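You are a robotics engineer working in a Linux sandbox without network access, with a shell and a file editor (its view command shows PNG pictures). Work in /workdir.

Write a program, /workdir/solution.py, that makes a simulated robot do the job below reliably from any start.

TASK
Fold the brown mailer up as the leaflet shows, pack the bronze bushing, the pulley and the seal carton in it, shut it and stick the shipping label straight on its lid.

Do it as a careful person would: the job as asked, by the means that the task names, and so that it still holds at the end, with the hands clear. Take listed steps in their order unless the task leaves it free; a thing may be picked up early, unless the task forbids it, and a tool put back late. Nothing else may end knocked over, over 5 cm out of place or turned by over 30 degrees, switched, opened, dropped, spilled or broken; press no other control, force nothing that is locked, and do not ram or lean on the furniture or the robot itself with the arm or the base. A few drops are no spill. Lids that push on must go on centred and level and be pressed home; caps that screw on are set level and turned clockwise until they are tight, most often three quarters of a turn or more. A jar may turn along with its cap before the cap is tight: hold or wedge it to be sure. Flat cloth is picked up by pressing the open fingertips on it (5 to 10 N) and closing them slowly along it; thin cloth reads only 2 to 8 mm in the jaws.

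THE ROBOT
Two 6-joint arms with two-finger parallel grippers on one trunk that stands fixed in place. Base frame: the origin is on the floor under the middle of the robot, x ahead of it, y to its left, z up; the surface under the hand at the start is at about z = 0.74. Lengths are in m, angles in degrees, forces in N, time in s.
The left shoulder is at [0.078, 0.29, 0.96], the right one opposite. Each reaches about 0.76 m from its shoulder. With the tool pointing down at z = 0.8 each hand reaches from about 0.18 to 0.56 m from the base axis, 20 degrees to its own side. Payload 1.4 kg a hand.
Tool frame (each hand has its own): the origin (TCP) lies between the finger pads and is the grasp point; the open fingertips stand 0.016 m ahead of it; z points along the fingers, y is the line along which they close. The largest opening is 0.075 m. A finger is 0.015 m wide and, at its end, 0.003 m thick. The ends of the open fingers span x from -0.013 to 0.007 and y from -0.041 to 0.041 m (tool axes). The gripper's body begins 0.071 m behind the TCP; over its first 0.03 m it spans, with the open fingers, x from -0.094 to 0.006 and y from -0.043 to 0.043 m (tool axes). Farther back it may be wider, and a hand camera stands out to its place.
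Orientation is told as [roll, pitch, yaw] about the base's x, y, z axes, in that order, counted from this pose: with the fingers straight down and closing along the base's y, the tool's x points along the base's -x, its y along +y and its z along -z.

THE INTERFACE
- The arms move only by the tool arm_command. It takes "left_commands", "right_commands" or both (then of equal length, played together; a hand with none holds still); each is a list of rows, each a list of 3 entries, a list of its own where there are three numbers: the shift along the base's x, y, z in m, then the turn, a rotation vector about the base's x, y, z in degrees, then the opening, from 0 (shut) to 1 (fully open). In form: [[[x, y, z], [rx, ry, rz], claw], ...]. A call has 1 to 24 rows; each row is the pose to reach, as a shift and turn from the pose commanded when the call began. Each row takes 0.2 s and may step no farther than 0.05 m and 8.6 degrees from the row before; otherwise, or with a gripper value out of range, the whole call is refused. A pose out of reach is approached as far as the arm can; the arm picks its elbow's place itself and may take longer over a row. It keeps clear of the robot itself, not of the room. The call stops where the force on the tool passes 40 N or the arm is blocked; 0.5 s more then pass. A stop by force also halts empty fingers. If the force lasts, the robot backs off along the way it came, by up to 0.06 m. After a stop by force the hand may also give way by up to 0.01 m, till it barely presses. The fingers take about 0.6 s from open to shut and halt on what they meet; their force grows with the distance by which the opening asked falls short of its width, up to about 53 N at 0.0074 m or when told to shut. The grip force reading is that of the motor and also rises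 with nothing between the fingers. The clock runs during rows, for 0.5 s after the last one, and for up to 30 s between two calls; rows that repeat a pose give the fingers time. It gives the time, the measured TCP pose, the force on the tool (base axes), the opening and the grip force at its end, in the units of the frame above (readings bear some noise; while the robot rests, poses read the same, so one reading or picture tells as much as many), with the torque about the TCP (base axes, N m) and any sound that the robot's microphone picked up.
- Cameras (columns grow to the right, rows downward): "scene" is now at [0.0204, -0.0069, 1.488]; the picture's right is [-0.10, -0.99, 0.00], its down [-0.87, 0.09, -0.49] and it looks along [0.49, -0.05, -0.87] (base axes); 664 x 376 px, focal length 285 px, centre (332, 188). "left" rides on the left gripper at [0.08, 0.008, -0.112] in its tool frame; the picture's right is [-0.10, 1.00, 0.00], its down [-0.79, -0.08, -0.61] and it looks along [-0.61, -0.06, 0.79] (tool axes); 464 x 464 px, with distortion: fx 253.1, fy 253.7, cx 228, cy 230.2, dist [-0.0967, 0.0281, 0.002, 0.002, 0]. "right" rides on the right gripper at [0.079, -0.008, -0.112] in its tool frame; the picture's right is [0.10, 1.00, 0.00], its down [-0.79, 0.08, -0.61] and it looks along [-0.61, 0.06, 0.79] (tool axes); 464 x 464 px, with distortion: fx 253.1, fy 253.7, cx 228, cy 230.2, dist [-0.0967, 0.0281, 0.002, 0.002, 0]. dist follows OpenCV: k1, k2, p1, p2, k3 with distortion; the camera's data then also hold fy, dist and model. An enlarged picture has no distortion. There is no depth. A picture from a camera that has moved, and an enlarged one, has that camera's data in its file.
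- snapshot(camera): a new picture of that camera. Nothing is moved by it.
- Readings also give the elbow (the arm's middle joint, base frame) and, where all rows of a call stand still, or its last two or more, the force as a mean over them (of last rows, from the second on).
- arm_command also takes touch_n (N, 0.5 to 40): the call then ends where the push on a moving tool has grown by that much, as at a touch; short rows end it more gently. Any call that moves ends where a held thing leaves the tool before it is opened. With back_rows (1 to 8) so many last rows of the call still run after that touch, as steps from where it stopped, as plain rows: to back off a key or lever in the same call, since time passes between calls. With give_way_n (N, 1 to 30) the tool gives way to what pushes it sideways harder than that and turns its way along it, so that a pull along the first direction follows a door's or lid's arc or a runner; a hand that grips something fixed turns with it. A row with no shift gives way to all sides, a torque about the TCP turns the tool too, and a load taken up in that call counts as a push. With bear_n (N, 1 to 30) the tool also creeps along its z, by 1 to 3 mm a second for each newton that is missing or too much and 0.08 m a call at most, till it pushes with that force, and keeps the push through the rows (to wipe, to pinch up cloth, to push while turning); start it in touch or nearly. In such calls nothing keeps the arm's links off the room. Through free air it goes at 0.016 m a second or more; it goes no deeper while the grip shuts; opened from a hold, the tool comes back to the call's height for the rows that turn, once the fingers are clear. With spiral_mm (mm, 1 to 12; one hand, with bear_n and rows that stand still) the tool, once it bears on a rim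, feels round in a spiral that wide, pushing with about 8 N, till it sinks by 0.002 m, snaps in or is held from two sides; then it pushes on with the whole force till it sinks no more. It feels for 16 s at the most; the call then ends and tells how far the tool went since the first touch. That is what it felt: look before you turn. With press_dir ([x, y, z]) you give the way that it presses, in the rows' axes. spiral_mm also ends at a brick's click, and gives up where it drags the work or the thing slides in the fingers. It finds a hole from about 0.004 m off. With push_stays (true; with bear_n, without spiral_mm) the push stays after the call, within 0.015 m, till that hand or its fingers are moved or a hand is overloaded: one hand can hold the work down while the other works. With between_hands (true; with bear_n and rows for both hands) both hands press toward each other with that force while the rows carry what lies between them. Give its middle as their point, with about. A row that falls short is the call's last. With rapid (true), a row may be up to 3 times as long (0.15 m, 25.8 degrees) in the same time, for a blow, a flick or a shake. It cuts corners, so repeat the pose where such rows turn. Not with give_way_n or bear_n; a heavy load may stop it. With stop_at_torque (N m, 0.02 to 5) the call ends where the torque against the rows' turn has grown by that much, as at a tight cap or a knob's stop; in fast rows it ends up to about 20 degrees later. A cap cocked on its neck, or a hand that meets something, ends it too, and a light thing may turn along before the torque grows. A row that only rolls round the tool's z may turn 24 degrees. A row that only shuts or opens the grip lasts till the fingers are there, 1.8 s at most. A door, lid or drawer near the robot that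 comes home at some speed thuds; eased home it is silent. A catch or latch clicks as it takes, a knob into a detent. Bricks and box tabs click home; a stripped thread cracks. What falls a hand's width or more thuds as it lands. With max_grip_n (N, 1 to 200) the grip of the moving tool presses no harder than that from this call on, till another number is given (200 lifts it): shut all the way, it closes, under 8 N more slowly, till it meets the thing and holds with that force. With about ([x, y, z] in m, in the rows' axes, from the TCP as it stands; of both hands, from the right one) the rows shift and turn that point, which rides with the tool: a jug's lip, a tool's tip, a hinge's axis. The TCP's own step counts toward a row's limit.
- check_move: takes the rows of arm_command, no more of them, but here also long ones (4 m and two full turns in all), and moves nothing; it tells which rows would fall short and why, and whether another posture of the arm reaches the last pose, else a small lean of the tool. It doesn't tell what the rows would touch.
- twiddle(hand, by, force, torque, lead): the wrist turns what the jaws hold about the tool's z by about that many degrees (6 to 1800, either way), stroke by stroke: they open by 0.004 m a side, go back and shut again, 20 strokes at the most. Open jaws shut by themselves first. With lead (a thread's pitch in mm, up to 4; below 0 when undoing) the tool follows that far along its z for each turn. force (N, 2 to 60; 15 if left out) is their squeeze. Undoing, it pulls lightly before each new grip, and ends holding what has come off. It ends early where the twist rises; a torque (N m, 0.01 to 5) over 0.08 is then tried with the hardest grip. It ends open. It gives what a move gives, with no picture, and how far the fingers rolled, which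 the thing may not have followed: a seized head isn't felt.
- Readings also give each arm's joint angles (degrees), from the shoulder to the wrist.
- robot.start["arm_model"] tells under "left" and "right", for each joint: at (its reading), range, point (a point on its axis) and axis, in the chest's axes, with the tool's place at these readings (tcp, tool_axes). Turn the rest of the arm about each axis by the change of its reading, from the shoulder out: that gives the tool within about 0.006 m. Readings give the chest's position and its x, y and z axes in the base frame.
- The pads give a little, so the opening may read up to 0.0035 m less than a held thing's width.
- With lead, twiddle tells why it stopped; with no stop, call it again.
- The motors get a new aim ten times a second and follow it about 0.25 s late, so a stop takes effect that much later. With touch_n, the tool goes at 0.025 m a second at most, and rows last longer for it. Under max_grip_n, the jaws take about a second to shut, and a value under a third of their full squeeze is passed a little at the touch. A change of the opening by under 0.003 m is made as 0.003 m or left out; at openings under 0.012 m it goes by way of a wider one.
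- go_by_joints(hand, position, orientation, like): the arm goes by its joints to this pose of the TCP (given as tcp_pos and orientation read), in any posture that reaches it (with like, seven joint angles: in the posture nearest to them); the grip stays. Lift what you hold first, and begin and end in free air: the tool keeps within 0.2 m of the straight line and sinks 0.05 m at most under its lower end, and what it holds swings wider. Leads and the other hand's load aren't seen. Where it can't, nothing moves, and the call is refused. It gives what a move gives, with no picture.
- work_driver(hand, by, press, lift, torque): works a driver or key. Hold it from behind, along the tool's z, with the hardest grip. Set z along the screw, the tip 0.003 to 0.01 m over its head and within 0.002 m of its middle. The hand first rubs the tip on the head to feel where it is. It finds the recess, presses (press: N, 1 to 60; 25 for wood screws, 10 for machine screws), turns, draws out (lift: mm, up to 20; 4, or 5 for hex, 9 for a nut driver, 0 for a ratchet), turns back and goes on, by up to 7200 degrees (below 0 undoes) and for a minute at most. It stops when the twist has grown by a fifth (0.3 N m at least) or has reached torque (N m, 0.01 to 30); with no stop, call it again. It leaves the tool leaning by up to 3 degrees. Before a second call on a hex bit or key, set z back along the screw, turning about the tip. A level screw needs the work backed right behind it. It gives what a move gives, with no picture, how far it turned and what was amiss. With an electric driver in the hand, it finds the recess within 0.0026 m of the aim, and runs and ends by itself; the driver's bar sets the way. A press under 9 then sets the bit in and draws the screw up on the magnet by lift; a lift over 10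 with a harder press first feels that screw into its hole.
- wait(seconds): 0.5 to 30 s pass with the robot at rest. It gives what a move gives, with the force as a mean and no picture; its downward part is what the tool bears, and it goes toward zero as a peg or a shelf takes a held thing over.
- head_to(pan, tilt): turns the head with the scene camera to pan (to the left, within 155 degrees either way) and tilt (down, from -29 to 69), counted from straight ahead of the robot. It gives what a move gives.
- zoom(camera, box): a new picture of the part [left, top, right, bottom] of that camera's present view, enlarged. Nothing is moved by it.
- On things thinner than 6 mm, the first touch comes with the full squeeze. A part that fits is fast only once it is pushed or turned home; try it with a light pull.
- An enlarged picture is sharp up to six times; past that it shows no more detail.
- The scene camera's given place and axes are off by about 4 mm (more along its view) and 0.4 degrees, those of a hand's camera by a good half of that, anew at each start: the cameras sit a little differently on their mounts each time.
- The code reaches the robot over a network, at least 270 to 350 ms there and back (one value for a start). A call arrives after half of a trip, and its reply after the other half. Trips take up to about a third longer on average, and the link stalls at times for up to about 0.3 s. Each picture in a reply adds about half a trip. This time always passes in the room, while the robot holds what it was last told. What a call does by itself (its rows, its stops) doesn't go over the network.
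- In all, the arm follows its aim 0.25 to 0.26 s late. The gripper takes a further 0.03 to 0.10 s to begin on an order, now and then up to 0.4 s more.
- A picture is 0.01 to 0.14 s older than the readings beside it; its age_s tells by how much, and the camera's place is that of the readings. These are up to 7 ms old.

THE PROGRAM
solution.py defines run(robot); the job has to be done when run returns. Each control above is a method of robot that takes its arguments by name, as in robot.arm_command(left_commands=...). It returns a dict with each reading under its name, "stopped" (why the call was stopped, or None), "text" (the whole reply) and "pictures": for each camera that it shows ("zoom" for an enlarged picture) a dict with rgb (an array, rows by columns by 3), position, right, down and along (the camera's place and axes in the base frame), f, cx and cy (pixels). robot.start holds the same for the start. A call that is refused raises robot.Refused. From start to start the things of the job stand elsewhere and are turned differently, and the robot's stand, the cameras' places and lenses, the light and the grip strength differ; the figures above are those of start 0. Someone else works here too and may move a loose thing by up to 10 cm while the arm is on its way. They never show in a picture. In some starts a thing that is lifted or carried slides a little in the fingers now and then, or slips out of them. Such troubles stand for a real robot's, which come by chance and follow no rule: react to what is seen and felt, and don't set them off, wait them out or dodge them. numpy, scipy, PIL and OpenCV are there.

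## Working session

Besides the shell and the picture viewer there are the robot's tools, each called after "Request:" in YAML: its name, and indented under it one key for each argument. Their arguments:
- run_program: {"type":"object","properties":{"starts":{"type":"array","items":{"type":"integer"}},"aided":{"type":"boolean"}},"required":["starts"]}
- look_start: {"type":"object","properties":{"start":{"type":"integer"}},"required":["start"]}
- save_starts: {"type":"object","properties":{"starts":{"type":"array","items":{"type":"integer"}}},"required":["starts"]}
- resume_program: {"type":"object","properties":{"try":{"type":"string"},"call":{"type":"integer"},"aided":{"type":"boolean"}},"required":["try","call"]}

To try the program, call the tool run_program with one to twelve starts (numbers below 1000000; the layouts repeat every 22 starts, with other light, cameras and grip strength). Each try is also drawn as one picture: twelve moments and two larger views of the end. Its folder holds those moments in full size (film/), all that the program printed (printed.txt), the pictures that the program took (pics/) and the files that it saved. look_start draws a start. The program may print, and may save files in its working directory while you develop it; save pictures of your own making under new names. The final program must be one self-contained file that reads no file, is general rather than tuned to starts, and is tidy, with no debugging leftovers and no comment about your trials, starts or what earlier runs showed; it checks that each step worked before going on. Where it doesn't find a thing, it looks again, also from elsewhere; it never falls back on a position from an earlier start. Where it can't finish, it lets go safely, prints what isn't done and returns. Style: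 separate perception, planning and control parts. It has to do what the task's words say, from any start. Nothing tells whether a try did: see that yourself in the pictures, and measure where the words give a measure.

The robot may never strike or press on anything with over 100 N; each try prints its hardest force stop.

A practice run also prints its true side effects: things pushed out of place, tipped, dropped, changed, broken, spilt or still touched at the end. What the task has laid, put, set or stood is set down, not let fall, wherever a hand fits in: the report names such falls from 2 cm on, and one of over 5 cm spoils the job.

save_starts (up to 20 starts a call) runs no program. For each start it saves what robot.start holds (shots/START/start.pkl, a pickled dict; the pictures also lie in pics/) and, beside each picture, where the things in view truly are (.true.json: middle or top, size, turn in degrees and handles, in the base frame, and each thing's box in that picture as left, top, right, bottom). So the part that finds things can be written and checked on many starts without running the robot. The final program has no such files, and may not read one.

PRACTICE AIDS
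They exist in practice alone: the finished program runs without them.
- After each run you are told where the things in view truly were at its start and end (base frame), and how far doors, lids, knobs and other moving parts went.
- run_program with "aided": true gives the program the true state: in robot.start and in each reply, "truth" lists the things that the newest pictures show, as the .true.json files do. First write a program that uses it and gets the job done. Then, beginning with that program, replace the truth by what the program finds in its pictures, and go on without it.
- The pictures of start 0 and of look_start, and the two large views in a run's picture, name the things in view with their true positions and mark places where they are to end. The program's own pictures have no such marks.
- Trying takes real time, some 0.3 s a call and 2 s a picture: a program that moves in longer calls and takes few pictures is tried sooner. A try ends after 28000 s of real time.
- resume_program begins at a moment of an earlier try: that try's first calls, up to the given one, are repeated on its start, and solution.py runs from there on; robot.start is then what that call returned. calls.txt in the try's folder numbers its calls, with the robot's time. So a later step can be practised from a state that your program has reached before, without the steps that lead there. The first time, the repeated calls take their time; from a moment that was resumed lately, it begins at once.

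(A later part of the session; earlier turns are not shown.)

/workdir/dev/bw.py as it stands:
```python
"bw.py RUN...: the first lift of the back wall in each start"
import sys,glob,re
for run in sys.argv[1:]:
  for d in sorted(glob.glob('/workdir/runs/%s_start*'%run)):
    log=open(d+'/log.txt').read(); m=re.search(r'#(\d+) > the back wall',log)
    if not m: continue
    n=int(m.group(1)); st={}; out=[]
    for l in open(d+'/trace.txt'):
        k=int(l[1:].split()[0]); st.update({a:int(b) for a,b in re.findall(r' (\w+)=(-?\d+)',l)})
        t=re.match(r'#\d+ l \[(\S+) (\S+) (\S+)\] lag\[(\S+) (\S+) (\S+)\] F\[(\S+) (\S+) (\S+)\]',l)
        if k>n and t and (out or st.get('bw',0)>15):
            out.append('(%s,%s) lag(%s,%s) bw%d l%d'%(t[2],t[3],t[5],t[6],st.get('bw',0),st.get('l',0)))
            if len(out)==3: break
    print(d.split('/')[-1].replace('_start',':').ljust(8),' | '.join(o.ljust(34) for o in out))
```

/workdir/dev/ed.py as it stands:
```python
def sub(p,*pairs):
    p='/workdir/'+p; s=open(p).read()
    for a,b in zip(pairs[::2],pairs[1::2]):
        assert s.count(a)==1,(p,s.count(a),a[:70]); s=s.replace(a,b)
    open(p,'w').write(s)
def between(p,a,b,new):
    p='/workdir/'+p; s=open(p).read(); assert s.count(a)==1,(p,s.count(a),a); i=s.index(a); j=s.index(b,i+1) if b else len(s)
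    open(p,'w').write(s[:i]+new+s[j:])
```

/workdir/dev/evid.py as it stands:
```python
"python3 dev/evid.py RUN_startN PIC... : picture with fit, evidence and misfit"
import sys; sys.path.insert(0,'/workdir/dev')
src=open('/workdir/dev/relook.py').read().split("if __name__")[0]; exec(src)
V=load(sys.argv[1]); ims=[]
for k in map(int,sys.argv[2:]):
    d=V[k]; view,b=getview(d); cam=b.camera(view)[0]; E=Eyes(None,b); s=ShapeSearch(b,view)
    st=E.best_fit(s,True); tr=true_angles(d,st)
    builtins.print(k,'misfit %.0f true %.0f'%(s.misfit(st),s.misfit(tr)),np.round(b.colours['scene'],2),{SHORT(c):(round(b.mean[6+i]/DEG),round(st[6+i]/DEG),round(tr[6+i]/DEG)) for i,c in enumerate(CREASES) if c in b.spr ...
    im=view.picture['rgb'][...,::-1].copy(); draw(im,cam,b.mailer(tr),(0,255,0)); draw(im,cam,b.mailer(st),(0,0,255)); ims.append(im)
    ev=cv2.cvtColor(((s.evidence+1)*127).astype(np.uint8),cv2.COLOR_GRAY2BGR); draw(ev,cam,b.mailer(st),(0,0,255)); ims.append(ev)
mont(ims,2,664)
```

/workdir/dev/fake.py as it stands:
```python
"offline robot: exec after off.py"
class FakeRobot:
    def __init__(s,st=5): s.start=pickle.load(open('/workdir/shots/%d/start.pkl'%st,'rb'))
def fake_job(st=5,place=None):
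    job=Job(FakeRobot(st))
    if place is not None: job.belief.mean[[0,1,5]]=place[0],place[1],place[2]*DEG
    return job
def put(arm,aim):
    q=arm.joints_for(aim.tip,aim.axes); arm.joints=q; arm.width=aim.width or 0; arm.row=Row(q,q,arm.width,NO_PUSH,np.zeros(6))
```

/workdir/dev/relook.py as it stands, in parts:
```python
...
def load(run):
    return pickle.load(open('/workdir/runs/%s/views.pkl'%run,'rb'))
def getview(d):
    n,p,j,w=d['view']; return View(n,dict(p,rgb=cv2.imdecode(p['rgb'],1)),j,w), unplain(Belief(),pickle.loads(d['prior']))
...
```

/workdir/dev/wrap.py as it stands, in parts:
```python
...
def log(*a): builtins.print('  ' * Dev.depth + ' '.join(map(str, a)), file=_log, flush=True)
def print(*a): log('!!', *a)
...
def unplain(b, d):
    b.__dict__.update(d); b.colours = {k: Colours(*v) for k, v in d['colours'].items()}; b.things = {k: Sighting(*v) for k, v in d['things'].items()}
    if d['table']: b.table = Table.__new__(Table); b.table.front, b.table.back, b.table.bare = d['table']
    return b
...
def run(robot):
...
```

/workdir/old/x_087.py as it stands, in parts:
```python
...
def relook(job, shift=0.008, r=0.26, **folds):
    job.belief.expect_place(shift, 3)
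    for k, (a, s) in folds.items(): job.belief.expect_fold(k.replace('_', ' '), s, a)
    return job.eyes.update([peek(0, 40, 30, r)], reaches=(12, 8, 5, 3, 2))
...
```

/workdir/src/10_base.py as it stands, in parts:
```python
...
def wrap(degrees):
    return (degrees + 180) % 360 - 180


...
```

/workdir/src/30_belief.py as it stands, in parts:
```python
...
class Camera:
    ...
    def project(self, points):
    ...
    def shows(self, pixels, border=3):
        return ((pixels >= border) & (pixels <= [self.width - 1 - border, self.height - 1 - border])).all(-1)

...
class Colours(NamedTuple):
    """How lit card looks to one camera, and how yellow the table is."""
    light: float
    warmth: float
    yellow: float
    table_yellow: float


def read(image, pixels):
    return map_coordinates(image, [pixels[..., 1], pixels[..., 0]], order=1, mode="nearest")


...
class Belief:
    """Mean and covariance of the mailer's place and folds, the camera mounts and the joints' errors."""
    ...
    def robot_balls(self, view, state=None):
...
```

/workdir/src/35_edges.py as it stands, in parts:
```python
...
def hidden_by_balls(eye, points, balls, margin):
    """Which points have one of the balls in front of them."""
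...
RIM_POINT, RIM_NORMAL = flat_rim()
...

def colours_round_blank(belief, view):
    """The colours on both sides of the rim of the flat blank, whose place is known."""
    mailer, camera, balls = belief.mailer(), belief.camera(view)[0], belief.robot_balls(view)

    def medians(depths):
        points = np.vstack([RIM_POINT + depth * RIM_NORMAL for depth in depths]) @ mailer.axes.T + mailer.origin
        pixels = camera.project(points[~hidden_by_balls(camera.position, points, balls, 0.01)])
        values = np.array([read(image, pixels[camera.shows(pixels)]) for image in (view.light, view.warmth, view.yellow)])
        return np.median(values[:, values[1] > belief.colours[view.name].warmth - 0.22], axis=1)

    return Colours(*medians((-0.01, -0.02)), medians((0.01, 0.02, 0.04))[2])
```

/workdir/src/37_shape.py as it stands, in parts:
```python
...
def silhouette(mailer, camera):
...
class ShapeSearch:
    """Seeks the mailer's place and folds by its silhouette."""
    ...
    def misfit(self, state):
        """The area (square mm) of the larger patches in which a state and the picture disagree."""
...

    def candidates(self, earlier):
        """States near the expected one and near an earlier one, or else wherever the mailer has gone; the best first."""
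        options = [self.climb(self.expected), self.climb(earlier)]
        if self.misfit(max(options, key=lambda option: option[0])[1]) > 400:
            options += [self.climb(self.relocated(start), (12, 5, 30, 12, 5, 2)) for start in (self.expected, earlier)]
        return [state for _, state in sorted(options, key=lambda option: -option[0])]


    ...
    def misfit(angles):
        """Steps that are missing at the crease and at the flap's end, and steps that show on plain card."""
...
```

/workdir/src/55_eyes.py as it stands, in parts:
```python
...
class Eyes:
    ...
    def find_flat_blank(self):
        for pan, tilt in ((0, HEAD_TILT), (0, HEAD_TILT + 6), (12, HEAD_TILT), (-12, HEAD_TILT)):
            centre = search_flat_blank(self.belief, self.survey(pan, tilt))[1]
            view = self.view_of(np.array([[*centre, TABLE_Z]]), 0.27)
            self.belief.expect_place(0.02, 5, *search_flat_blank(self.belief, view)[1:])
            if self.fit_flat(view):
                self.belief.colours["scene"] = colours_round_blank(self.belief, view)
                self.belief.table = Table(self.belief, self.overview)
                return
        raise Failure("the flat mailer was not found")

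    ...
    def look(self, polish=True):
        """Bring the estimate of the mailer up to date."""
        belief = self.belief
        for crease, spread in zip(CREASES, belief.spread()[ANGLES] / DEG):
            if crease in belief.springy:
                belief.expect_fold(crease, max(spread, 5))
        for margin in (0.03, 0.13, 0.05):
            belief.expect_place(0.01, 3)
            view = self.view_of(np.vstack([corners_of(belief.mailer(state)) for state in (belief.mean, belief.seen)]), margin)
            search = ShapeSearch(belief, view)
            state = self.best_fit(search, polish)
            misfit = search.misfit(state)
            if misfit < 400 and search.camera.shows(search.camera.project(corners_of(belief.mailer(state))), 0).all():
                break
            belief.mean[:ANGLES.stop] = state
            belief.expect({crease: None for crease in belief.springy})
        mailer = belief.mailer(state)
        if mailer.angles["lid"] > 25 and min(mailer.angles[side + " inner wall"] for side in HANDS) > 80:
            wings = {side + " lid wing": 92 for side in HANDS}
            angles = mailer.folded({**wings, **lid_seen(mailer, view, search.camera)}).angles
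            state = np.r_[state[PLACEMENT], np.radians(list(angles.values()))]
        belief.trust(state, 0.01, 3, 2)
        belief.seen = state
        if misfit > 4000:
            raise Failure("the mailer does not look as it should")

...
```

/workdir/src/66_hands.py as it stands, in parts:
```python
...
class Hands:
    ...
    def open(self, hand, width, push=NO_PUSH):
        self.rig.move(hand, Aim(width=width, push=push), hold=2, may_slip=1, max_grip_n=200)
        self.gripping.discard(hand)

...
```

```bash
cd /workdir; grep -n "ShapeSearch(\|Colours(\|table_yellow" src/*.py dev/wrap.py dev/fake.py dev/dry.py | cut -c1-200; sed -n 118,136p src/35_edges.py; grep -n "def plain\|def unplain" -A14 dev/wrap.py | head -50
```

```text
src/30_belief.py:61:class Colours(NamedTuple):
src/30_belief.py:66:    table_yellow: float
src/35_edges.py:132:    return contrast, Colours(*card, np.median(view.yellow[contrast < -0.9]))
src/35_edges.py:199:    return Colours(*medians((-0.01, -0.02)), medians((0.01, 0.02, 0.04))[2])
src/37_shape.py:5:    gap = max(colours.yellow - colours.table_yellow, 0.06)
src/55_eyes.py:62:            search = ShapeSearch(belief, view)
src/55_eyes.py:99:            state = self.fitted(view, ShapeSearch(near, view).candidates(belief.seen)[0], 2)[0]
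src/70_steps.py:108:        self.belief.colours[hand] = Colours(*np.median(colours, axis=0))
dev/wrap.py:34:    b.__dict__.update(d); b.colours = {k: Colours(*v) for k, v in d['colours'].items()}; b.things = {k: Sighting(*v) for k, v in d['things'].items()}

def match_share(matches, names=NAMES):
    matched, seen = np.sum([matches[name] for name in names], axis=0)
    return matched / max(seen, 1)


def card_contrast(view):
    """A picture that is 1 on what looks like flat card, -1 on the table and 0 on what has no warm colour."""
    warm = view.warmth > np.percentile(view.warmth, 85) - 0.33
    warm = cv2.erode(warm.astype(np.uint8), np.ones((3, 3))) > 0
    levels = np.clip(np.exp(view.light[warm]), 0, 255).astype(np.uint8)
    threshold = np.log(cv2.threshold(levels, 0, 255, cv2.THRESH_OTSU)[0] + 1)
    contrast = np.where(warm, np.clip((view.light - threshold) / 0.15, -1, 1), 0).astype(np.float32)
    card = [np.median(image[contrast > 0.9]) for image in (view.light, view.warmth, view.yellow)]
    return contrast, Colours(*card, np.median(view.yellow[contrast < -0.9]))


def flat_rim():
    """Points and normals of the flat blank's outer rim."""
30:def plain(b):
31-    d = dict(b.__dict__); d['colours'] = {k: tuple(v) for k, v in d['colours'].items()}; d['things'] = {k: tuple(v) for k, v in d['things'].items()}
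32-    t = d['table']; d['table'] = t and (t.front, t.back, (t.bare > .9)); return d
33:def unplain(b, d):
34-    b.__dict__.update(d); b.colours = {k: Colours(*v) for k, v in d['colours'].items()}; b.things = {k: Sighting(*v) for k, v in d['things'].items()}
35-    if d['table']: b.table = Table.__new__(Table); b.table.front, b.table.back, b.table.bare = d['table']
36-    return b
37-def snapshot_state(job):
38-    ov = job.eyes.overview
39-    import zlib
40-    return zlib.compress(pickle.dumps(dict(n=Dev.n, step=Dev.step, truth=Dev.truth, belief=plain(job.belief), rows={h: tuple(a.row) for h, a in job.rig.arms.items()},
41-        reads={h: (a.joints, a.width) for h, a in job.rig.arms.items()}, overview=ov and viewdata(ov, False), label=job.label_grip, gripping=job.hands.gripping)))
42-def restore_state(job, blob):
43-    import zlib
44-    d = pickle.loads(zlib.decompress(blob)); Dev.n = d['n']; Dev.step = d['step']; Dev.truth = {**d['truth'], **Dev.truth}; unplain(job.belief, d['belief']); job.label_grip = d['label']; job.hands.gripping = d['gripping']
45-    for h, a in job.rig.arms.items(): a.row = Row(*d['rows'][h]); a.joints, a.width = d['reads'][h]
46-    if d['overview']:
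47-        n, p, j, w = d['overview']; job.eyes.overview = View(n, dict(p, rgb=np.zeros((376, 664, 3), np.uint8)), j, w)
```

```bash
cd /workdir; python3 - <<'EOF'
import sys; sys.path.insert(0,'dev')
from ed import sub
sub('src/37_shape.py','''    gap = max(colours.yellow - colours.table_yellow, 0.06)
    yellow = np.clip((view.yellow - colours.yellow + gap / 2) / (gap / 4), -1, 1)
''','''    yellow = view.yellow - colours.yellow - 0.2 * (view.warmth - colours.warmth)  # wood is less yellow for its warmth
    yellow = np.clip((yellow + 0.06) / 0.027, -1, 1)
''','''    def candidates(self, earlier):''','''    def support(self, state):
        """How well the picture bears a state out: 1 if its whole silhouette is card, -1 if it is table."""
        mask = silhouette(self.belief.mailer(state), self.camera)
        return (self.evidence * mask).sum() / max(mask.sum(), 1)

    def candidates(self, earlier):''')
sub('src/30_belief.py','''"""How lit card looks to one camera, and how yellow the table is."""''','''"""How lit card looks to one camera."""''','''    table_yellow: float
''','')
sub('src/35_edges.py','''    card = [np.median(image[contrast > 0.9]) for image in (view.light, view.warmth, view.yellow)]
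    return contrast, Colours(*card, np.median(view.yellow[contrast < -0.9]))
''','''    return contrast, Colours(*(np.median(image[contrast > 0.9]) for image in (view.light, view.warmth, view.yellow)))
''')
s=open('src/35_edges.py').read(); i=s.index('def colours_round_blank')
s=s[:i]+'''def colours_of_blank(belief, view):
    """The colours along the rim of the flat blank, whose place is known."""
    mailer, camera, balls = belief.mailer(), belief.camera(view)[0], belief.robot_balls(view)
    points = np.vstack([RIM_POINT - depth * RIM_NORMAL for depth in (0.01, 0.02)]) @ mailer.axes.T + mailer.origin
    pixels = camera.project(points[~hidden_by_balls(camera.position, points, balls, 0.01)])
    values = np.array([read(image, pixels[camera.shows(pixels)]) for image in (view.light, view.warmth, view.yellow)])
    return Colours(*np.median(values[:, values[1] > belief.colours[view.name].warmth - 0.22], axis=1))
'''
open('src/35_edges.py','w').write(s)
s=open('src/55_eyes.py').read().replace('colours_round_blank','colours_of_blank'); open('src/55_eyes.py','w').write(s)
sub('src/55_eyes.py','''            misfit = search.misfit(state)
            if misfit < 400 and search''','''            if search.misfit(state) < 400 and search''','''        if misfit > 4000:
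''','''        if search.support(state) < 0.5:
''')
sub('dev/wrap.py',"Colours(*v) for","Colours(*v[:3]) for")
EOF
grep -n colours_round dev/*.py | cut -c1-80
cat > dev/t3.py <<'EOF'
import sys,glob; sys.path.insert(0,'/workdir/dev')
src=open('/workdir/dev/relook.py').read().split("if __name__")[0]; exec(src)
from multiprocessing import Pool
def one(run):
    V=pickle.load(open(run+'/views.pkl','rb')); out=[]
    for k in [int(m) for m in re.findall(r'look p(\d+)',open(run+'/log.txt').read())]:
        if k+1>=len(V): continue
        view,b=getview(V[k]); st=unplain(Belief(),pickle.loads(V[k+1]['prior'])).seen
        s=ShapeSearch(b,view); out.append((s.misfit(st),s.support(st),k))
    if not out: return ''
    out=np.array(out)
    return '%s n%d mean %.0f max %.0f (p%d)  support min %.2f (p%d)'%(run.split('/')[-1],len(out),out[:,0].mean(),out[:,0].max(),out[out[:,0].argmax(),2],out[:,1].min(),out[out[:,1].argmin(),2])
with Pool(2) as P:
    for r in P.imap(one,[r for g in sys.argv[1:] for r in sorted(glob.glob('/workdir/runs/%s_start*'%g))]): builtins.print(r)
EOF
python3 dev/t3.py 125 123 120 119
```

```text
dev/sights.py:11:        C.setdefault(n,[]).append(colours_round_blank(getview(V
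dev/sights.py:17:                try: cs.append(colours_round_blank(b,getview(V[
125_start518 n17 mean 907 max 3148 (p94)  support min 0.90 (p26)
125_start524 n11 mean 310 max 927 (p54)  support min 0.96 (p49)
123_start420 n33 mean 0 max 0 (p22)  support min 0.85 (p121)
123_start438 n37 mean 57 max 1072 (p24)  support min 0.85 (p134)
120_start224 n36 mean 126 max 2288 (p70)  support min 0.69 (p135)
120_start225 n37 mean 16 max 588 (p87)  support min 0.74 (p134)
120_start226 n40 mean 23 max 925 (p102)  support min 0.74 (p149)
120_start227 n39 mean 18 max 694 (p96)  support min 0.68 (p139)
120_start230 n38 mean 0 max 0 (p22)  support min 0.74 (p138)
120_start232 n40 mean 477 max 3293 (p91)  support min 0.74 (p174)
120_start233 n40 mean 10 max 387 (p100)  support min 0.74 (p145)
120_start234 n38 mean 27 max 1043 (p103)  support min 0.74 (p153)
120_start237 n39 mean 0 max 0 (p22)  support min 0.75 (p142)
120_start238 n36 mean 0 max 0 (p22)  support min 0.74 (p131)
120_start241 n40 mean 0 max 0 (p22)  support min 0.73 (p164)
120_start242 n39 mean 21 max 838 (p99)  support min 0.69 (p142)
119_start113 n41 mean 19 max 759 (p103)  support min 0.72 (p153)
119_start132 n41 mean 0 max 0 (p22)  support min 0.76 (p149)
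119_start206 n39 mean 0 max 0 (p22)  support min 0.75 (p143)
119_start21 n27 mean 0 max 0 (p22)  support min 0.92 (p67)
119_start213 n37 mean 12 max 458 (p90)  support min 0.70 (p136)
119_start217 n40 mean 24 max 948 (p103)  support min 0.72 (p148)
119_start221 n38 mean 0 max 0 (p22)  support min 0.73 (p145)
119_start222 n38 mean 29 max 1112 (p93)  support min 0.76 (p140)
119_start229 n38 mean 0 max 0 (p22)  support min 0.77 (p139)
119_start231 n37 mean 0 max 0 (p22)  support min 0.74 (p141)
119_start236 n39 mean 35 max 1363 (p102)  support min 0.75 (p147)
119_start240 n38 mean 97 max 1530 (p100)  support min 0.71 (p143)
```

```bash
cd /workdir; sed -i 's/search.support(state) < 0.5/search.support(state) < 0.4/' src/55_eyes.py; python3 dev/evid.py 125_start518 94; cp tmp/a.png tmp/b.png; python3 dev/evid.py 120_start232 91; cp tmp/a.png tmp/c.png; python3 dev/evid.py 120_start224 70; cp tmp/a.png tmp/d.png;  python3 dev/evid.py 119_start240 100; python3 -c "
import cv2,numpy as np
cv2.imwrite('tmp/a.png',np.vstack([cv2.imread('tmp/%s.png'%c) for c in 'bcda']))"
```

```text
94 misfit 2613 true 2793 [5.2 0.4 0.1] {'fw': (83, 82, 81), 'bw': (81, 80, 80), 'l': (-23, -21, -20), 'tf': (-17, 19, 21), 'lfe': (-2, -1, 1), 'lbe': (95, 96, 97), 'rfe': (-45, -45, -45), 'rbe': (-37, -38, -38)}
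91 misfit 2623 true 2814 [5.1 0.4 0.1] {'fw': (83, 82, 81), 'bw': (80, 80, 80), 'l': (-19, -19, -18), 'tf': (-5, 20, 23), 'lfe': (-44, -44, -44), 'lbe': (96, 96, 97), 'rfe': (-45, -45, -45), 'rbe': (-36, -37, -37)}
70 misfit 2288 true 2288 [5.1 0.4 0.1] {'fw': (82, 82, 80), 'bw': (69, 70, 70), 'l': (-20, -22, -22), 'tf': (19, 23, 23), 'lfe': (98, 98, 97), 'lbe': (97, 95, 97), 'rfe': (-42, -42, -42), 'rbe': (95, 95, 95)}
100 misfit 0 true 38 [5.1 0.4 0.1] {'fw': (90, 90, 89), 'bw': (91, 92, 92), 'l': (-20, -21, -19), 'tf': (19, 20, 23)}
```

View /workdir/tmp/a.png

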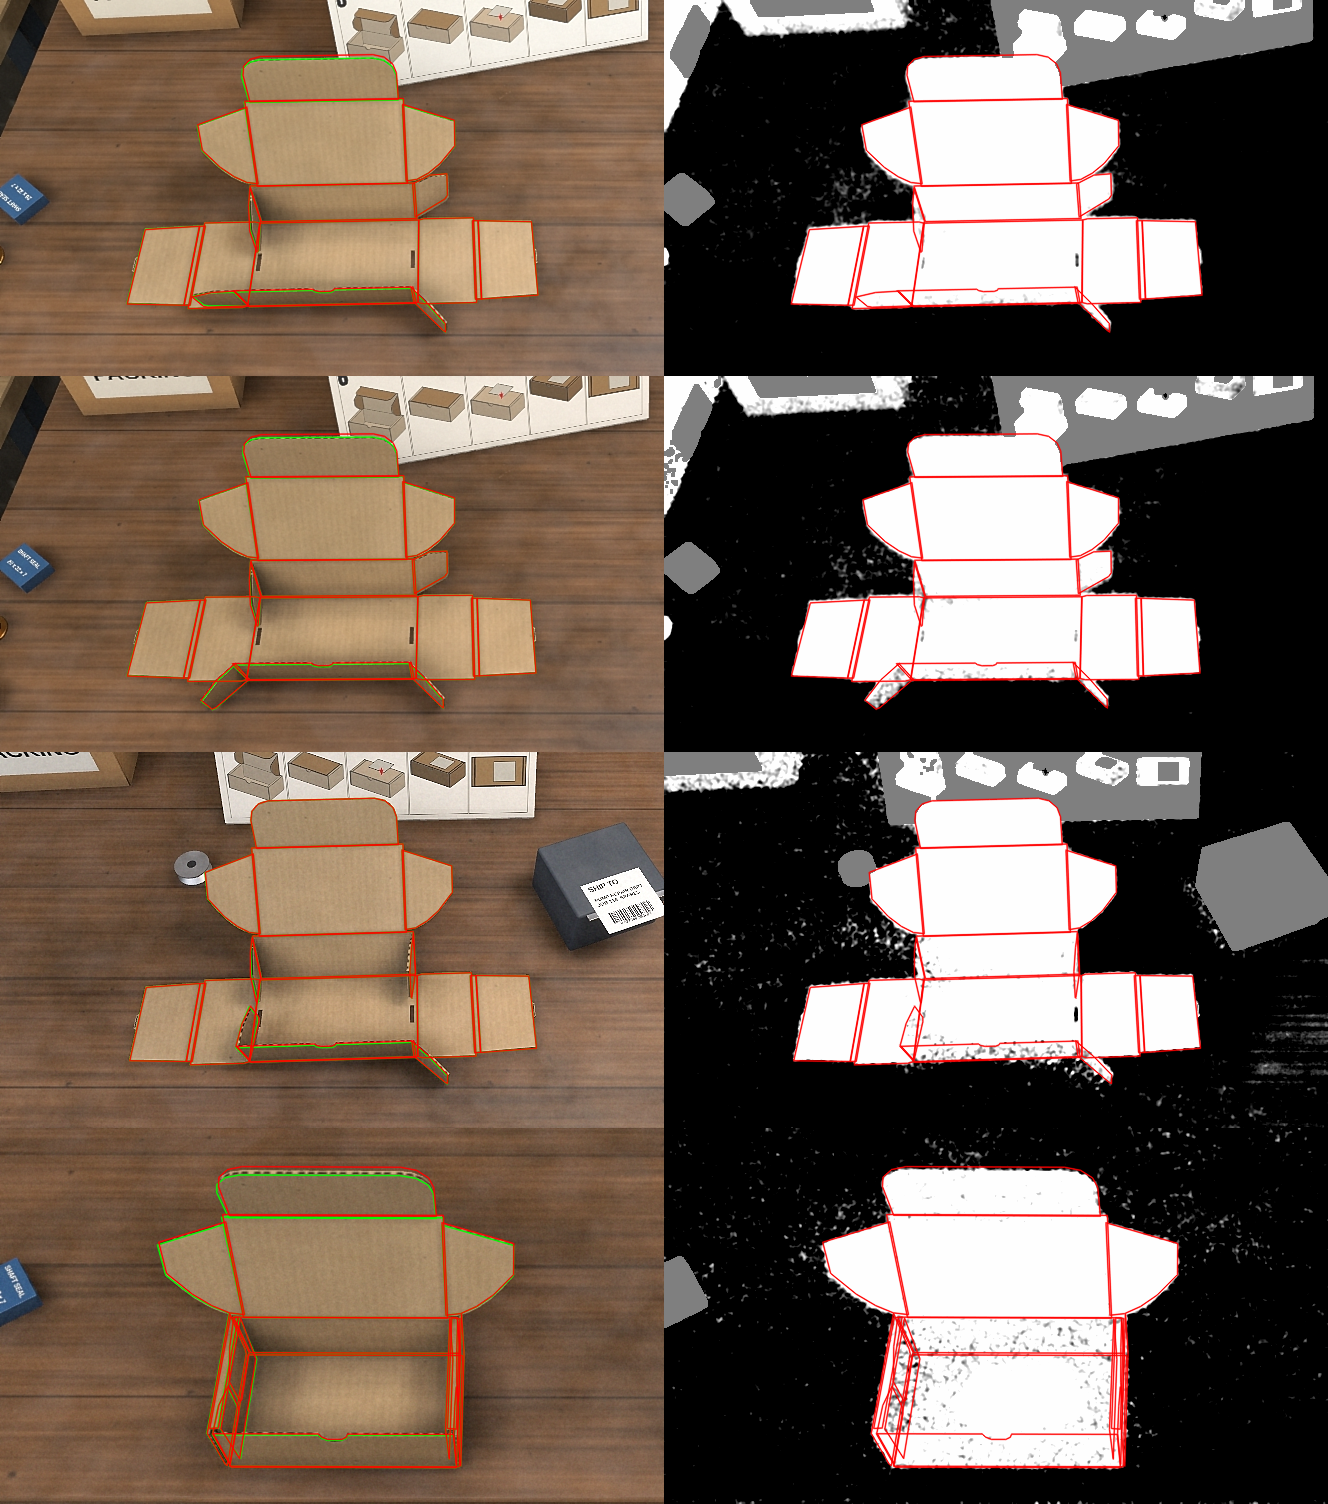

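```bash
cd /workdir; cp -r src old/src_126a; (nohup python3 dev/looks.py '120_start*' > tmp/looks120.txt 2>&1 &) ; sed -i "s/        k=int(l\[1:\].split()\[0\]);/        if not re.match(r'#\\\\d',l): continue\n        k=int(l[1:].split()[0]);/" dev/bw.py; python3 dev/bw.py 119 120 123 125
```

```text
119:113  (160,111) lag(-26,-33) bw39 l15    | (105,48) lag(-16,-7) bw34 l66      | (89,51) lag(-22,-7) bw58 l39      
119:132  (158,117) lag(-24,-39) bw40 l14    | (96,40) lag(-6,0) bw46 l6          | (82,47) lag(-8,2) bw60 l3         
119:206  (154,102) lag(-20,-24) bw42 l11    | (98,42) lag(-9,-1) bw48 l5         | (83,48) lag(-11,-0) bw63 l1       
119:21   (138,82) lag(-3,-4) bw44 l9        | (96,42) lag(-6,-1) bw51 l4         | (83,47) lag(-10,2) bw63 l1        
119:213  (158,115) lag(-24,-37) bw41 l14    | (96,42) lag(-7,-2) bw49 l4         | (83,48) lag(-10,-1) bw62 l1       
119:217  (139,79) lag(-3,2) bw40 l9         | (106,53) lag(-16,-11) bw46 l6      | (75,46) lag(-9,-5) bw69 l0        
119:221  (158,115) lag(-24,-37) bw41 l14    | (97,42) lag(-7,-1) bw48 l5         | (82,47) lag(-9,1) bw62 l1         
119:222  (142,78) lag(-7,1) bw39 l12        | (99,46) lag(-9,-5) bw48 l9         | (82,44) lag(-11,2) bw60 l4        
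119:229  (140,81) lag(-6,-3) bw41 l10       | (95,41) lag(-6,-0) bw48 l5         | (81,46) lag(-7,2) bw62 l2         
119:231  (157,115) lag(-23,-37) bw41 l14    | (96,42) lag(-7,-1) bw48 l5         | (84,47) lag(-10,1) bw61 l2        
119:236  (152,105) lag(-18,-27) bw42 l12    | (96,44) lag(-7,-3) bw50 l5         | (82,47) lag(-9,0) bw63 l1         
119:240  (158,111) lag(-24,-33) bw41 l12    | (98,44) lag(-8,-3) bw48 l5         | (82,47) lag(-10,-0) bw62 l1       
120:224  (139,79) lag(-4,0) bw41 l12        | (98,46) lag(-8,-5) bw50 l8         | (82,45) lag(-10,0) bw62 l3        
120:225  (141,79) lag(-6,0) bw40 l12        | (95,46) lag(-5,-5) bw51 l7         | (84,46) lag(-10,-1) bw60 l3       
120:226  (139,75) lag(-4,4) bw41 l7         | (103,49) lag(-14,-8) bw47 l7       | (78,37) lag(-10,5) bw60 l2        
120:227  (145,94) lag(-11,-16) bw42 l11     | (97,43) lag(-8,-2) bw49 l5         | (82,47) lag(-10,1) bw63 l1        
120:230  (136,77) lag(-1,2) bw42 l8         | (105,54) lag(-15,-13) bw47 l7      | (76,46) lag(-8,-6) bw67 l1        
120:232  (160,111) lag(-26,-34) bw39 l14    | (105,41) lag(-15,-1) bw41 l21      | (85,49) lag(-18,-1) bw60 l19      
120:233  (159,116) lag(-25,-38) bw40 l14    | (105,46) lag(-16,-6) bw40 l22      | (86,48) lag(-20,-4) bw58 l19      
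120:234  (142,87) lag(-8,-9) bw42 l9        | (97,42) lag(-7,-1) bw49 l5         | (83,47) lag(-10,1) bw62 l1        
120:237  (143,90) lag(-9,-12) bw42 l10      | (97,41) lag(-8,-0) bw48 l5         | (83,46) lag(-11,2) bw62 l1        
120:238  (140,75) lag(-5,6) bw36 l14        | (106,50) lag(-16,-8) bw44 l10      | (75,43) lag(-9,-1) bw67 l5        
120:241  (138,83) lag(-4,-5) bw43 l10       | (97,44) lag(-8,-3) bw50 l4         | (83,47) lag(-11,0) bw63 l1        
120:242  (140,84) lag(-6,-6) bw42 l9        | (97,41) lag(-7,-1) bw48 l5         | (82,46) lag(-9,2) bw62 l1         
123:420  (139,77) lag(-4,2) bw41 l10        | (99,48) lag(-9,-7) bw51 l7         | (81,44) lag(-9,-1) bw63 l2        
123:438  (145,91) lag(-11,-13) bw41 l10     | (97,43) lag(-7,-2) bw47 l5         | (82,47) lag(-9,1) bw61 l2         
125:518  (158,113) lag(-24,-35) bw40 l14    | (103,43) lag(-13,-3) bw44 l20      | (83,49) lag(-14,-2) bw63 l17      
125:524  (165,110) lag(-30,-31) bw38 l15    | (104,60) lag(-14,-19) bw26 l78     | (85,47) lag(-16,-12) bw29 l114    
```

```bash
cd /workdir; sed -n 1,20p src/70_steps.py >/dev/null; grep -n "def " src/70_steps.py; sed -n '/def attempt/,/def get_bearings/p' src/70_steps.py; sed -n '/def fold_walls/,/def fold_ears/p' src/70_steps.py
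```

```text
9:    def __init__(self, robot):
20:    def steps(self):
34:    def mailer(self):
37:    def attempt(self, goal, action, *arguments):
48:    def achieve(self, goal, done, action, *arguments, tries=5):
57:    def fold(self, crease, least, action, *arguments):
60:    def confirm(self, planned):
66:    def confirm_thing(self, hand, name):
82:    def get_bearings(self):
92:    def calibrate(self, hand):
112:    def make_room(self):
118:    def drag_to(self, goal, shift=0.012, degrees=4):
119:        def arrived():
124:    def drag_along(self, goal, arrived):
130:    def drag(self, goal, aims):
154:    def shift_to(self, stand, within=0.012):
157:    def shift(self, stand):
173:    def held_stroke(self, hand, touches, spots, force, shapes=(), sequel=lambda last: []):
185:    def bend_up(self, crease):
213:    def fold_walls(self):
219:    def bend_up_at(self, stand, within, crease):
223:    def raise_back_wall(self):
231:    def raise_front_wall(self):
237:    def raise_wall(self, hand, wall, phases, rest, away=None):
260:    def fold_ears(self):
264:    def fold_ear(self, side, end):
279:    def nudge(self, hand, end, x, height, goal):
290:    def right_wall(self, end):
292:        def lean():
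299:    def set_upright(self, end):
305:    def roll_sides(self):
310:    def is_rolled(self, side):
313:    def bend_of(self, side):
317:    def roll(self, side):
337:    def hook(self, side):
361:    def hook_again(self, side):
370:    def latch(self, hand, clicked):
374:        def sink(forces):
392:    def hold_front_wall(self, hand, others):
403:    def fold_lid_flaps(self):
408:    def twist(self, hand, plan, rest):
423:    def fold_wing(self, side):
438:    def is_aside(self, name, zone):
443:    def set_aside(self, name, zone):
449:    def pack(self):
456:    def way_from_flaps(self, name):
459:    def pack_part(self, name):
466:    def slide_part(self, name):
477:    def carry(self, name, places, opening, height):
503:    def grasp(self, name, take, width):
523:    def set_down(self, aim, height, width):
535:    def shut(self):
539:    def is_shut(self):
542:    def shut_lid(self):
548:    def swing_lid_down(self):
573:    def press_lid(self, hand="left"):
584:    def label(self):
595:    def suits_label(self):
599:    def swivel(self):
609:    def take_label(self):
634:    def lay_label(self):
656:    def dab_label(self):
668:def run(robot):
    def attempt(self, goal, action, *arguments):
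        """Try an action once, take the hands away and look at the mailer."""
        try:
            action(*arguments)
            self.hands.retire()
        except Failure as trouble:
            print(f"Trouble with {goal}: {trouble}")
            self.hands.recover()
        self.planner.target = None
        self.eyes.look()

    def achieve(self, goal, done, action, *arguments, tries=5):
        """Repeat an action till its goal is met."""
        for _ in range(tries):
            if done():
                return
            self.attempt(goal, action, *arguments)
        if not done():
            raise Failure(f"{goal} did not come right")

    def fold(self, crease, least, action, *arguments):
        self.achieve(f"the {crease}", lambda: self.mailer.angles[crease] > least, action, *arguments)

    def confirm(self, planned):
        """Make sure, with a hand about to touch it, that the mailer lies where the plan has it."""
        self.eyes.glance()
        if not Stand.of(planned).holds(self.mailer, 0.008, 4):
            raise Failure("the mailer has been moved")

    def confirm_thing(self, hand, name):
        """Make sure, with the camera of the hand that is about to take it, that a thing lies where it was seen.

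        A doubt is settled if the head's camera has found the thing at the same place again since.
        """
        seen, doubted = self.belief.things[name], self.doubted.get(name)
        near = self.eyes.sight_from(hand, name, seen.place, 0.03)
        if doubted is not None and np.linalg.norm(doubted.place - seen.place) < 0.006:
            return near or seen
        if near is None or np.linalg.norm(near.place - seen.place) > 0.016 or name == CARTON and abs(sin(near.yaw - seen.yaw)) > 0.25:
            self.doubted[name] = seen
            raise Failure(f"the {name} may have been moved")
        return near

    # ---------------------------------------------------------------------- finding things

    def get_bearings(self):
    def fold_walls(self):
        self.fold("tuck flap", 12, self.bend_up_at, stand_for_tuck(self.belief), 0.025, "tuck flap")
        self.fold("front wall", 10, self.bend_up_at, stand_for_walls(self.belief), 0.015, "front wall")
        self.fold("back wall", 74, self.raise_back_wall)
        self.fold("front wall", 74, self.raise_front_wall)

    def bend_up_at(self, stand, within, crease):
        self.drag_to(stand, within, within / (3 * MM))
        self.bend_up(crease)

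    def raise_back_wall(self):
        if self.mailer.angles["back wall"] < 25:
            self.drag_to(stand_for_walls(self.belief), 0.02, 5)
        spots = [(x, -24) for x in (-20, 0, 20)]
        phases = self.held_stroke("left", back_wall_touches, spots, 20, [{"back wall": 160, "lid": -58}])
        rest = {"back wall": 92, "lid": -23, "tuck flap": 20, "left back ear": -38, "right back ear": -40}
        self.raise_wall("left", "back wall", phases, rest, self.mailer.way(-0.07, 0, 0.01))

    def raise_front_wall(self):
        spots = itertools.product((-122, -108), (20, 28))
        shapes = [{"front wall": angle} for angle in (75, 100, 130)] + [{"front wall": 158, "left front ear": -75, "right front ear": -75}]
        phases = self.held_stroke("right", front_wall_touches, spots, 22, shapes)
        self.raise_wall("right", "front wall", phases, {"front wall": 96, "left front ear": -42, "right front ear": -42})

    def raise_wall(self, hand, wall, phases, rest, away=None):
        """Swing a wall up and press it far past upright, against its ears, till the crease has set."""
        rig, mailer = self.rig, self.mailer
        entry, lift, swing, crease = phases
        self.hands.enter(hand, entry)
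        self.belief.expect(rest)
        if lift:
            rig.move(hand, lift[0], step=8 * MM, hold=2)
            rig.move(hand, *lift[1:], step=9 * MM)
        offset = self.hands.follow(hand, swing)
        for aim, force in zip(crease, (12, 18, 20)):
            toward = unit(aim.push)
            offset = offset - toward * (offset @ toward)
            rig.move(hand, aim._replace(tip=aim.tip + offset, push=force * toward), step=8 * MM, hold=2)
        for force in (24, 28, 32):
            rig.wait(2)
            if fold_reached(mailer, wall, rig.arms[hand].pose()[0]) > 158:
                break
            rig.move(hand, Aim(push=force * toward), hold=1)
        rig.wait(6)
        self.hands.retrace(hand, swing + crease, away)
        self.hands.let_go(other(hand))

    def fold_ears(self):
```

```bash
cd /workdir; for r in 119_start113 119_start132 119_start21 119_start217 119_start213 119_start222 120_start232 120_start224 120_start230 120_start233 120_start227 125_start524; do echo $r $(grep -A8 '> the back wall' runs/$r/log.txt | grep -m2 'plan ' | cut -c5-140 | tr '\n' ' '); done; grep -n -A16 '> the back wall' runs/125_start524/log.txt | head -30 | cut -c1-200
```

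```text
119_start113
119_start132
119_start21
119_start217
119_start213
119_start222
120_start232
120_start224
120_start230
120_start233
120_start227
125_start524
47:#176 > the back wall
48-  #179 glance p45 1s (389,66,-59) d(0,0,-0)  
49-  #182 glance p46 1s (389,66,-59) d(-0,0,-0)  
50-  #199 EXTRA {'stopped': 'stopped (left hand): the force on the tool passed its limit at 48 N (the readings are from after the stop); the commanded pose is now the measured one', 'stopped (left han
51-#209 EXTRA {'left hand out of reach, approached as far as the arm can': 'row 6 (row 6: joint 4 at its end (1 is at the shoulder); short by 0.019 m and 3.0 degrees)'}
52-!! Trouble with the back wall: left hand out of reach, approached as far as the arm can: row 6 (row 6: joint 4 at its end (1 is at the shoulder); short by 0.019 m and 3.0 degrees)
53-#214 EXTRA {'right hand out of reach, approached as far as the arm can': 'row 23 (row 23: joint 4 at its end (1 is at the shoulder); short by 0.004 m and 1.0 degrees)'}
54-#220 look p49 14s (395,72,-61) d(0,-0,-0) bw=12 lW=-13 l=79 rW=-11 tf=17 ERR bw+38 lbe-7 lW+13 l-143 rbe+41 rW+11 tf-38
55:#220 > the back wall
56-  cost left 40 stroke<held_stroke
57-  #223 glance p50 1s (395,72,-61) d(0,-0,-0)  
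58-  #226 glance p51 1s (395,72,-61) d(0,-0,-0)  
59-  cost left 40 stroke<held_stroke
60-#251 look p54 14s (395,72,-61) d(1,-0,-0) l=72 ERR bw+43 lW+13 l-131 rbe+35 rW+11 tf-32
61:#251 > the back wall
62-  cost left 34 stroke<held_stroke
63-  cost right 33 hold<held_stroke
64-  #253 glance p55 1s (395,72,-61) d(1,-0,-0)  
65-  #256 glance p56 1s (395,72,-61) d(1,-0,-0)  
66-  cost left 34 stroke<held_stroke
67-#278 look p59 13s (396,72,-61) d(0,0,-0) bw=7 l=67 ERR bw+48 lW+13 l-123 rbe+34 rW+11 tf-28
68:#278 > the back wall
69-  cost left 32 stroke<held_stroke
70-  #281 glance p60 1s (396,72,-61) d(0,-0,-0)  
71-  #284 glance p61 1s (396,72,-61) d(0,0,-0)  
72-  cost left 32 stroke<held_stroke
73-  #295 EXTRA {'stopped': 'stopped in row 4 (left hand): the force on the tool passed its limit at 58 N (the readings are from after the stop); the commanded pose is now the measured one'}
74-!! Trouble with the back wall: stopped in row 4 (left hand): the force on the tool passed its limit at 58 N (the readings are from after the stop); the commanded pose is now the measured one
75-#308 look p64 13s (395,71,-61) d(1,-0,-0)  ERR bw+51 lW+14 l-124 rbe+35 rW+11 tf-26
76:#308 > the back wall
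```

```bash
cd /workdir; sed -n '/def held_stroke/,/def bend_up/p' src/70_steps.py; sed -n '/class Touch/,/def route/p' src/62_strokes.py | head -150
```

```text
    def held_stroke(self, hand, touches, spots, force, shapes=(), sequel=lambda last: []):
        """Hold the bottom down with the other hand at one of some spots. Returns the aims of a stroke."""
        planner, planned, holder = self.planner, self.mailer, other(hand)
        aims = sum(planner.stroke(hand, touches(planned), planner.idle(holder)), [])
        aim = planner.hold(holder, [planned.at(*spot, 2.8) for spot in spots], force,
                           [planned] + [planned.folded(folds) for folds in shapes], planner.swept(hand, aims + sequel(aims[-1])))
        self.hands.hover(holder, aim)
        self.confirm(planned)
        self.hands.hold_down(holder, aim, force)
        self.eyes.glance()
        return planner.stroke(hand, touches(self.mailer))

    def bend_up(self, crease):
class Touch(NamedTuple):
    """A waypoint of a stroke of the shut fingertips, which leaves the tool's attitude to the planner."""
    place: np.ndarray
    mailers: list  # the shapes that the mailer may have by then
    toward: np.ndarray = NO_PUSH  # the way in which the fingertips face the card
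    force: float = 0.0
    back: float = 0.0  # how far the tool is drawn back along its length
    attitudes: np.ndarray = None  # the only tool axes allowed


def sample_attitudes(count=110, steepest=72):
    """Tool axes spread evenly over all leans and rolls."""
    leans = np.degrees(np.arccos(np.linspace(1, cos(steepest), count)))
    return np.array([
        leaning((cos(137.5 * n), sin(137.5 * n)), lean, (cos(roll), sin(roll)))
        for n, lean in enumerate(leans) for roll in range(0, 360, 18)
    ])


ATTITUDES = sample_attitudes()
NEARBY_TURNS = Rotation.from_rotvec(np.random.default_rng(0).normal(0, 5 * DEG, (200, 3))).as_matrix()


def tips_for(touch, axes):
    """The fingertips' middle when their leading corner is at a touch's place."""
    lead = np.tanh(3 * touch.toward @ axes)
    corner = np.stack([1.5 + 5.5 * lead[..., 0], 3 * lead[..., 1], np.full(lead.shape[:-1], touch.back / MM)], -1) * MM
    return touch.place - (axes @ corner[..., None])[..., 0]


def shortfall(room, scale):
    """A cost that grows with the room that is missing, at the worst place and at all of them."""
    missing = (np.minimum(room, 0) / scale) ** 2
    return 0.7 * missing.max(-1) + 0.3 * missing.sum(-1)


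def padded(balls):
    """Balls of an arm, grown by their share of the gap that the two arms keep."""
    return np.concatenate([balls[..., :3], balls[..., 3:] + np.minimum(1.4 * balls[..., 3:], 0.02)], -1)


def strain(chain, joints, push):
    """The cost of a push: the soft joints have to be commanded far beyond their posture."""
    bend = chain.push_torques(joints, push) / SERVO_STIFFNESS
    commanded = chain.balls(joints + bend, 0.0)[:-12]
    return ((np.linalg.norm(bend) / (15 * DEG)) ** 2 + shortfall(room_to_body(commanded), 2.5 * MM)
            + (max(4 - chain.margin(joints + bend), 0) / 1.5) ** 2)


def clear_of(aim):
    """Where a hand waits before it takes an aim, and after it."""
    return raised(drawn_back(aim, 0.05), 0.02)._replace(push=NO_PUSH)


def require_room(hand, cost, limit=150):
    if cost > limit:
        raise Failure(f"the {hand} hand has no room for its work")


class Planner:
    """Finds attitudes and ways that keep an arm within its reach and off everything that it is not to touch."""

    def __init__(self, arms, belief):
        self.arms, self.belief = arms, belief
        self.target = None  # the thing that a hand is to come close to

    def obstacles(self):
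        """Balls that fill what stands on the table."""
        balls = [np.zeros(4)]
        for name, sighting in self.belief.things.items():
            if name == LABEL:
                rows = (0.025, 0.05, 0.085) if name == self.target else (-0.02, 0.01, 0.05, 0.085)
                balls += [np.r_[sighting.at((x, y, -0.023)), 0.022 if name == self.target else 0.03] for x in (-0.04, 0, 0.04) for y in rows]
            elif name != self.target and is_inside(self.belief.mailer(), sighting):
                balls += [np.r_[point, 0.0] for point in sighting.at(SHAPES[name] * [0.65, 0.65, 0] + 8 * MM * UP)]
            elif name != self.target:
                balls.append(np.r_[sighting.place, 0.025])
        return np.array(balls)

    def idle(self, hand):
        """The balls of an arm at rest."""
        return self.swept(hand, [rest_aim(hand)])

    def costs(self, hand, tips, axes, width, mailers, others=None, caution=1.0, leeway=0.0):
        """How bad poses are (under 1: good, over 20: unfit), and their joint readings.

        Caution multiplies the room that the hand keeps behind its fingertips; leeway is more room all round, for each pose.
        """
        arm = self.arms[hand]
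        others = self.arms[other(hand)].balls() if others is None else others
        joints = arm.postures(tips, axes)
        margins = np.minimum(arm.chain.margin(joints), np.nan_to_num(arm.chain.solve(tips, axes)[:, 2] / DEG) - 22)
        costs, fit = np.full(len(tips), np.inf), margins > 3
        if not fit.any():
            return costs, joints
        shape = hand_balls(width)
        spare, leeway = caution * np.clip(0.12 * (-shape[:, 2] - 4 * MM), 0, 8 * MM), np.broadcast_to(leeway, len(tips))[:, None]
        costs[fit] = (np.maximum(14 - margins[fit], 0) / 4) ** 2 + 0.5 * (1 + axes[fit, 2, 2])
        balls, links = carried(shape, tips[fit], axes[fit]), arm.chain.link_balls(joints[fit])
        numbers = np.flatnonzero(fit)

        def add(cost):
            """Add to the costs, and drop the poses that have become hopeless."""
            nonlocal numbers, balls, links
            costs[numbers] += cost
            keep = costs[numbers] < 40 + 2 * costs[numbers].min()
            costs[numbers[~keep]] += 1000
            numbers, balls, links = numbers[keep], balls[keep], links[keep]

        def forward():
            return np.concatenate([balls, links[:, :5]], 1)

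        def large():
            return np.concatenate([balls[:, shape[:, 3] > 5 * MM], links], 1)

        add(shortfall(balls[..., 2] - balls[..., 3] - 2 * spare / caution - leeway[numbers] - TABLE_Z, 3 * MM)
            + shortfall(room_to_body(forward()), 4 * MM)
            + shortfall(self.belief.table.back - 0.01 - large()[..., 0] - large()[..., 3], 5 * MM)
            + shortfall(np.linalg.norm(links[:, 5:, :3] - balls[:, -1:, :3], axis=2) - 0.085, 5 * MM))
        rods = [ends @ np.swapaxes(axes[numbers], 1, 2) + tips[numbers, None] for ends in hand_rods(width)]
        add(np.max([shortfall(-m.pierced(*rods), 1.5 * MM) for m in mailers], 0))
        spares = np.r_[spare, [caution * 13 * MM] * 5] + leeway[numbers]
        add(np.max([shortfall(m.distance(forward()[..., :3]) - forward()[..., 3] - spares, 3 * MM) for m in mailers], 0))
        add(shortfall(gaps(padded(large()), padded(others[others[:, 3] > 5 * MM])), 3 * MM))
        add(shortfall(gaps(forward(), self.obstacles()) - np.maximum(leeway[numbers], 12 * MM), 3 * MM))
        return costs, joints

    def choose(self, hand, sequences, shapes, others=None, penalties=0.0):
        """The cost and the number of the best of some sequences of aims, at whose stages the mailer has given shapes."""
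        worst = np.zeros(len(sequences))
        for aims, mailers in zip(zip(*sequences), shapes):
            tips, axes, widths, _ = map(np.array, zip(*aims))
            costs, joints = self.costs(hand, tips, axes, widths.max(), mailers, others)
            costs += [strain(CHAINS[hand], q, aim.push) if aim.push.any() and cost < 100 else 0 for aim, q, cost in zip(aims, joints, costs)]
            worst = np.maximum(worst, costs)
        return (worst + penalties).min(), int((worst + penalties).argmin())

    def stroke(self, hand, phases, others=None):
        """The aims of the best way through the touches, phase by phase."""
        total, postures, history = np.zeros(1), None, []
        for touch in sum(phases, []):
            axes = ATTITUDES if touch.attitudes is None else touch.attitudes
            tips = tips_for(touch, axes)
            costs, joints = self.costs(hand, tips, axes, 0.0, touch.mailers, others)
            best = np.argsort(costs)[:min(500, (costs < 1000).sum())]
            if len(best) == 0:
                raise Failure(f"the {hand} hand finds no way to {np.round(touch.place, 3)}")
            steps = np.zeros((1, len(best))) if postures is None else cdist(postures, joints[best]) / DEG
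            steps = (steps / 22) ** 2 + (np.maximum(steps - 28, 0) / 4) ** 2
            ways = total[:, None] + steps
```

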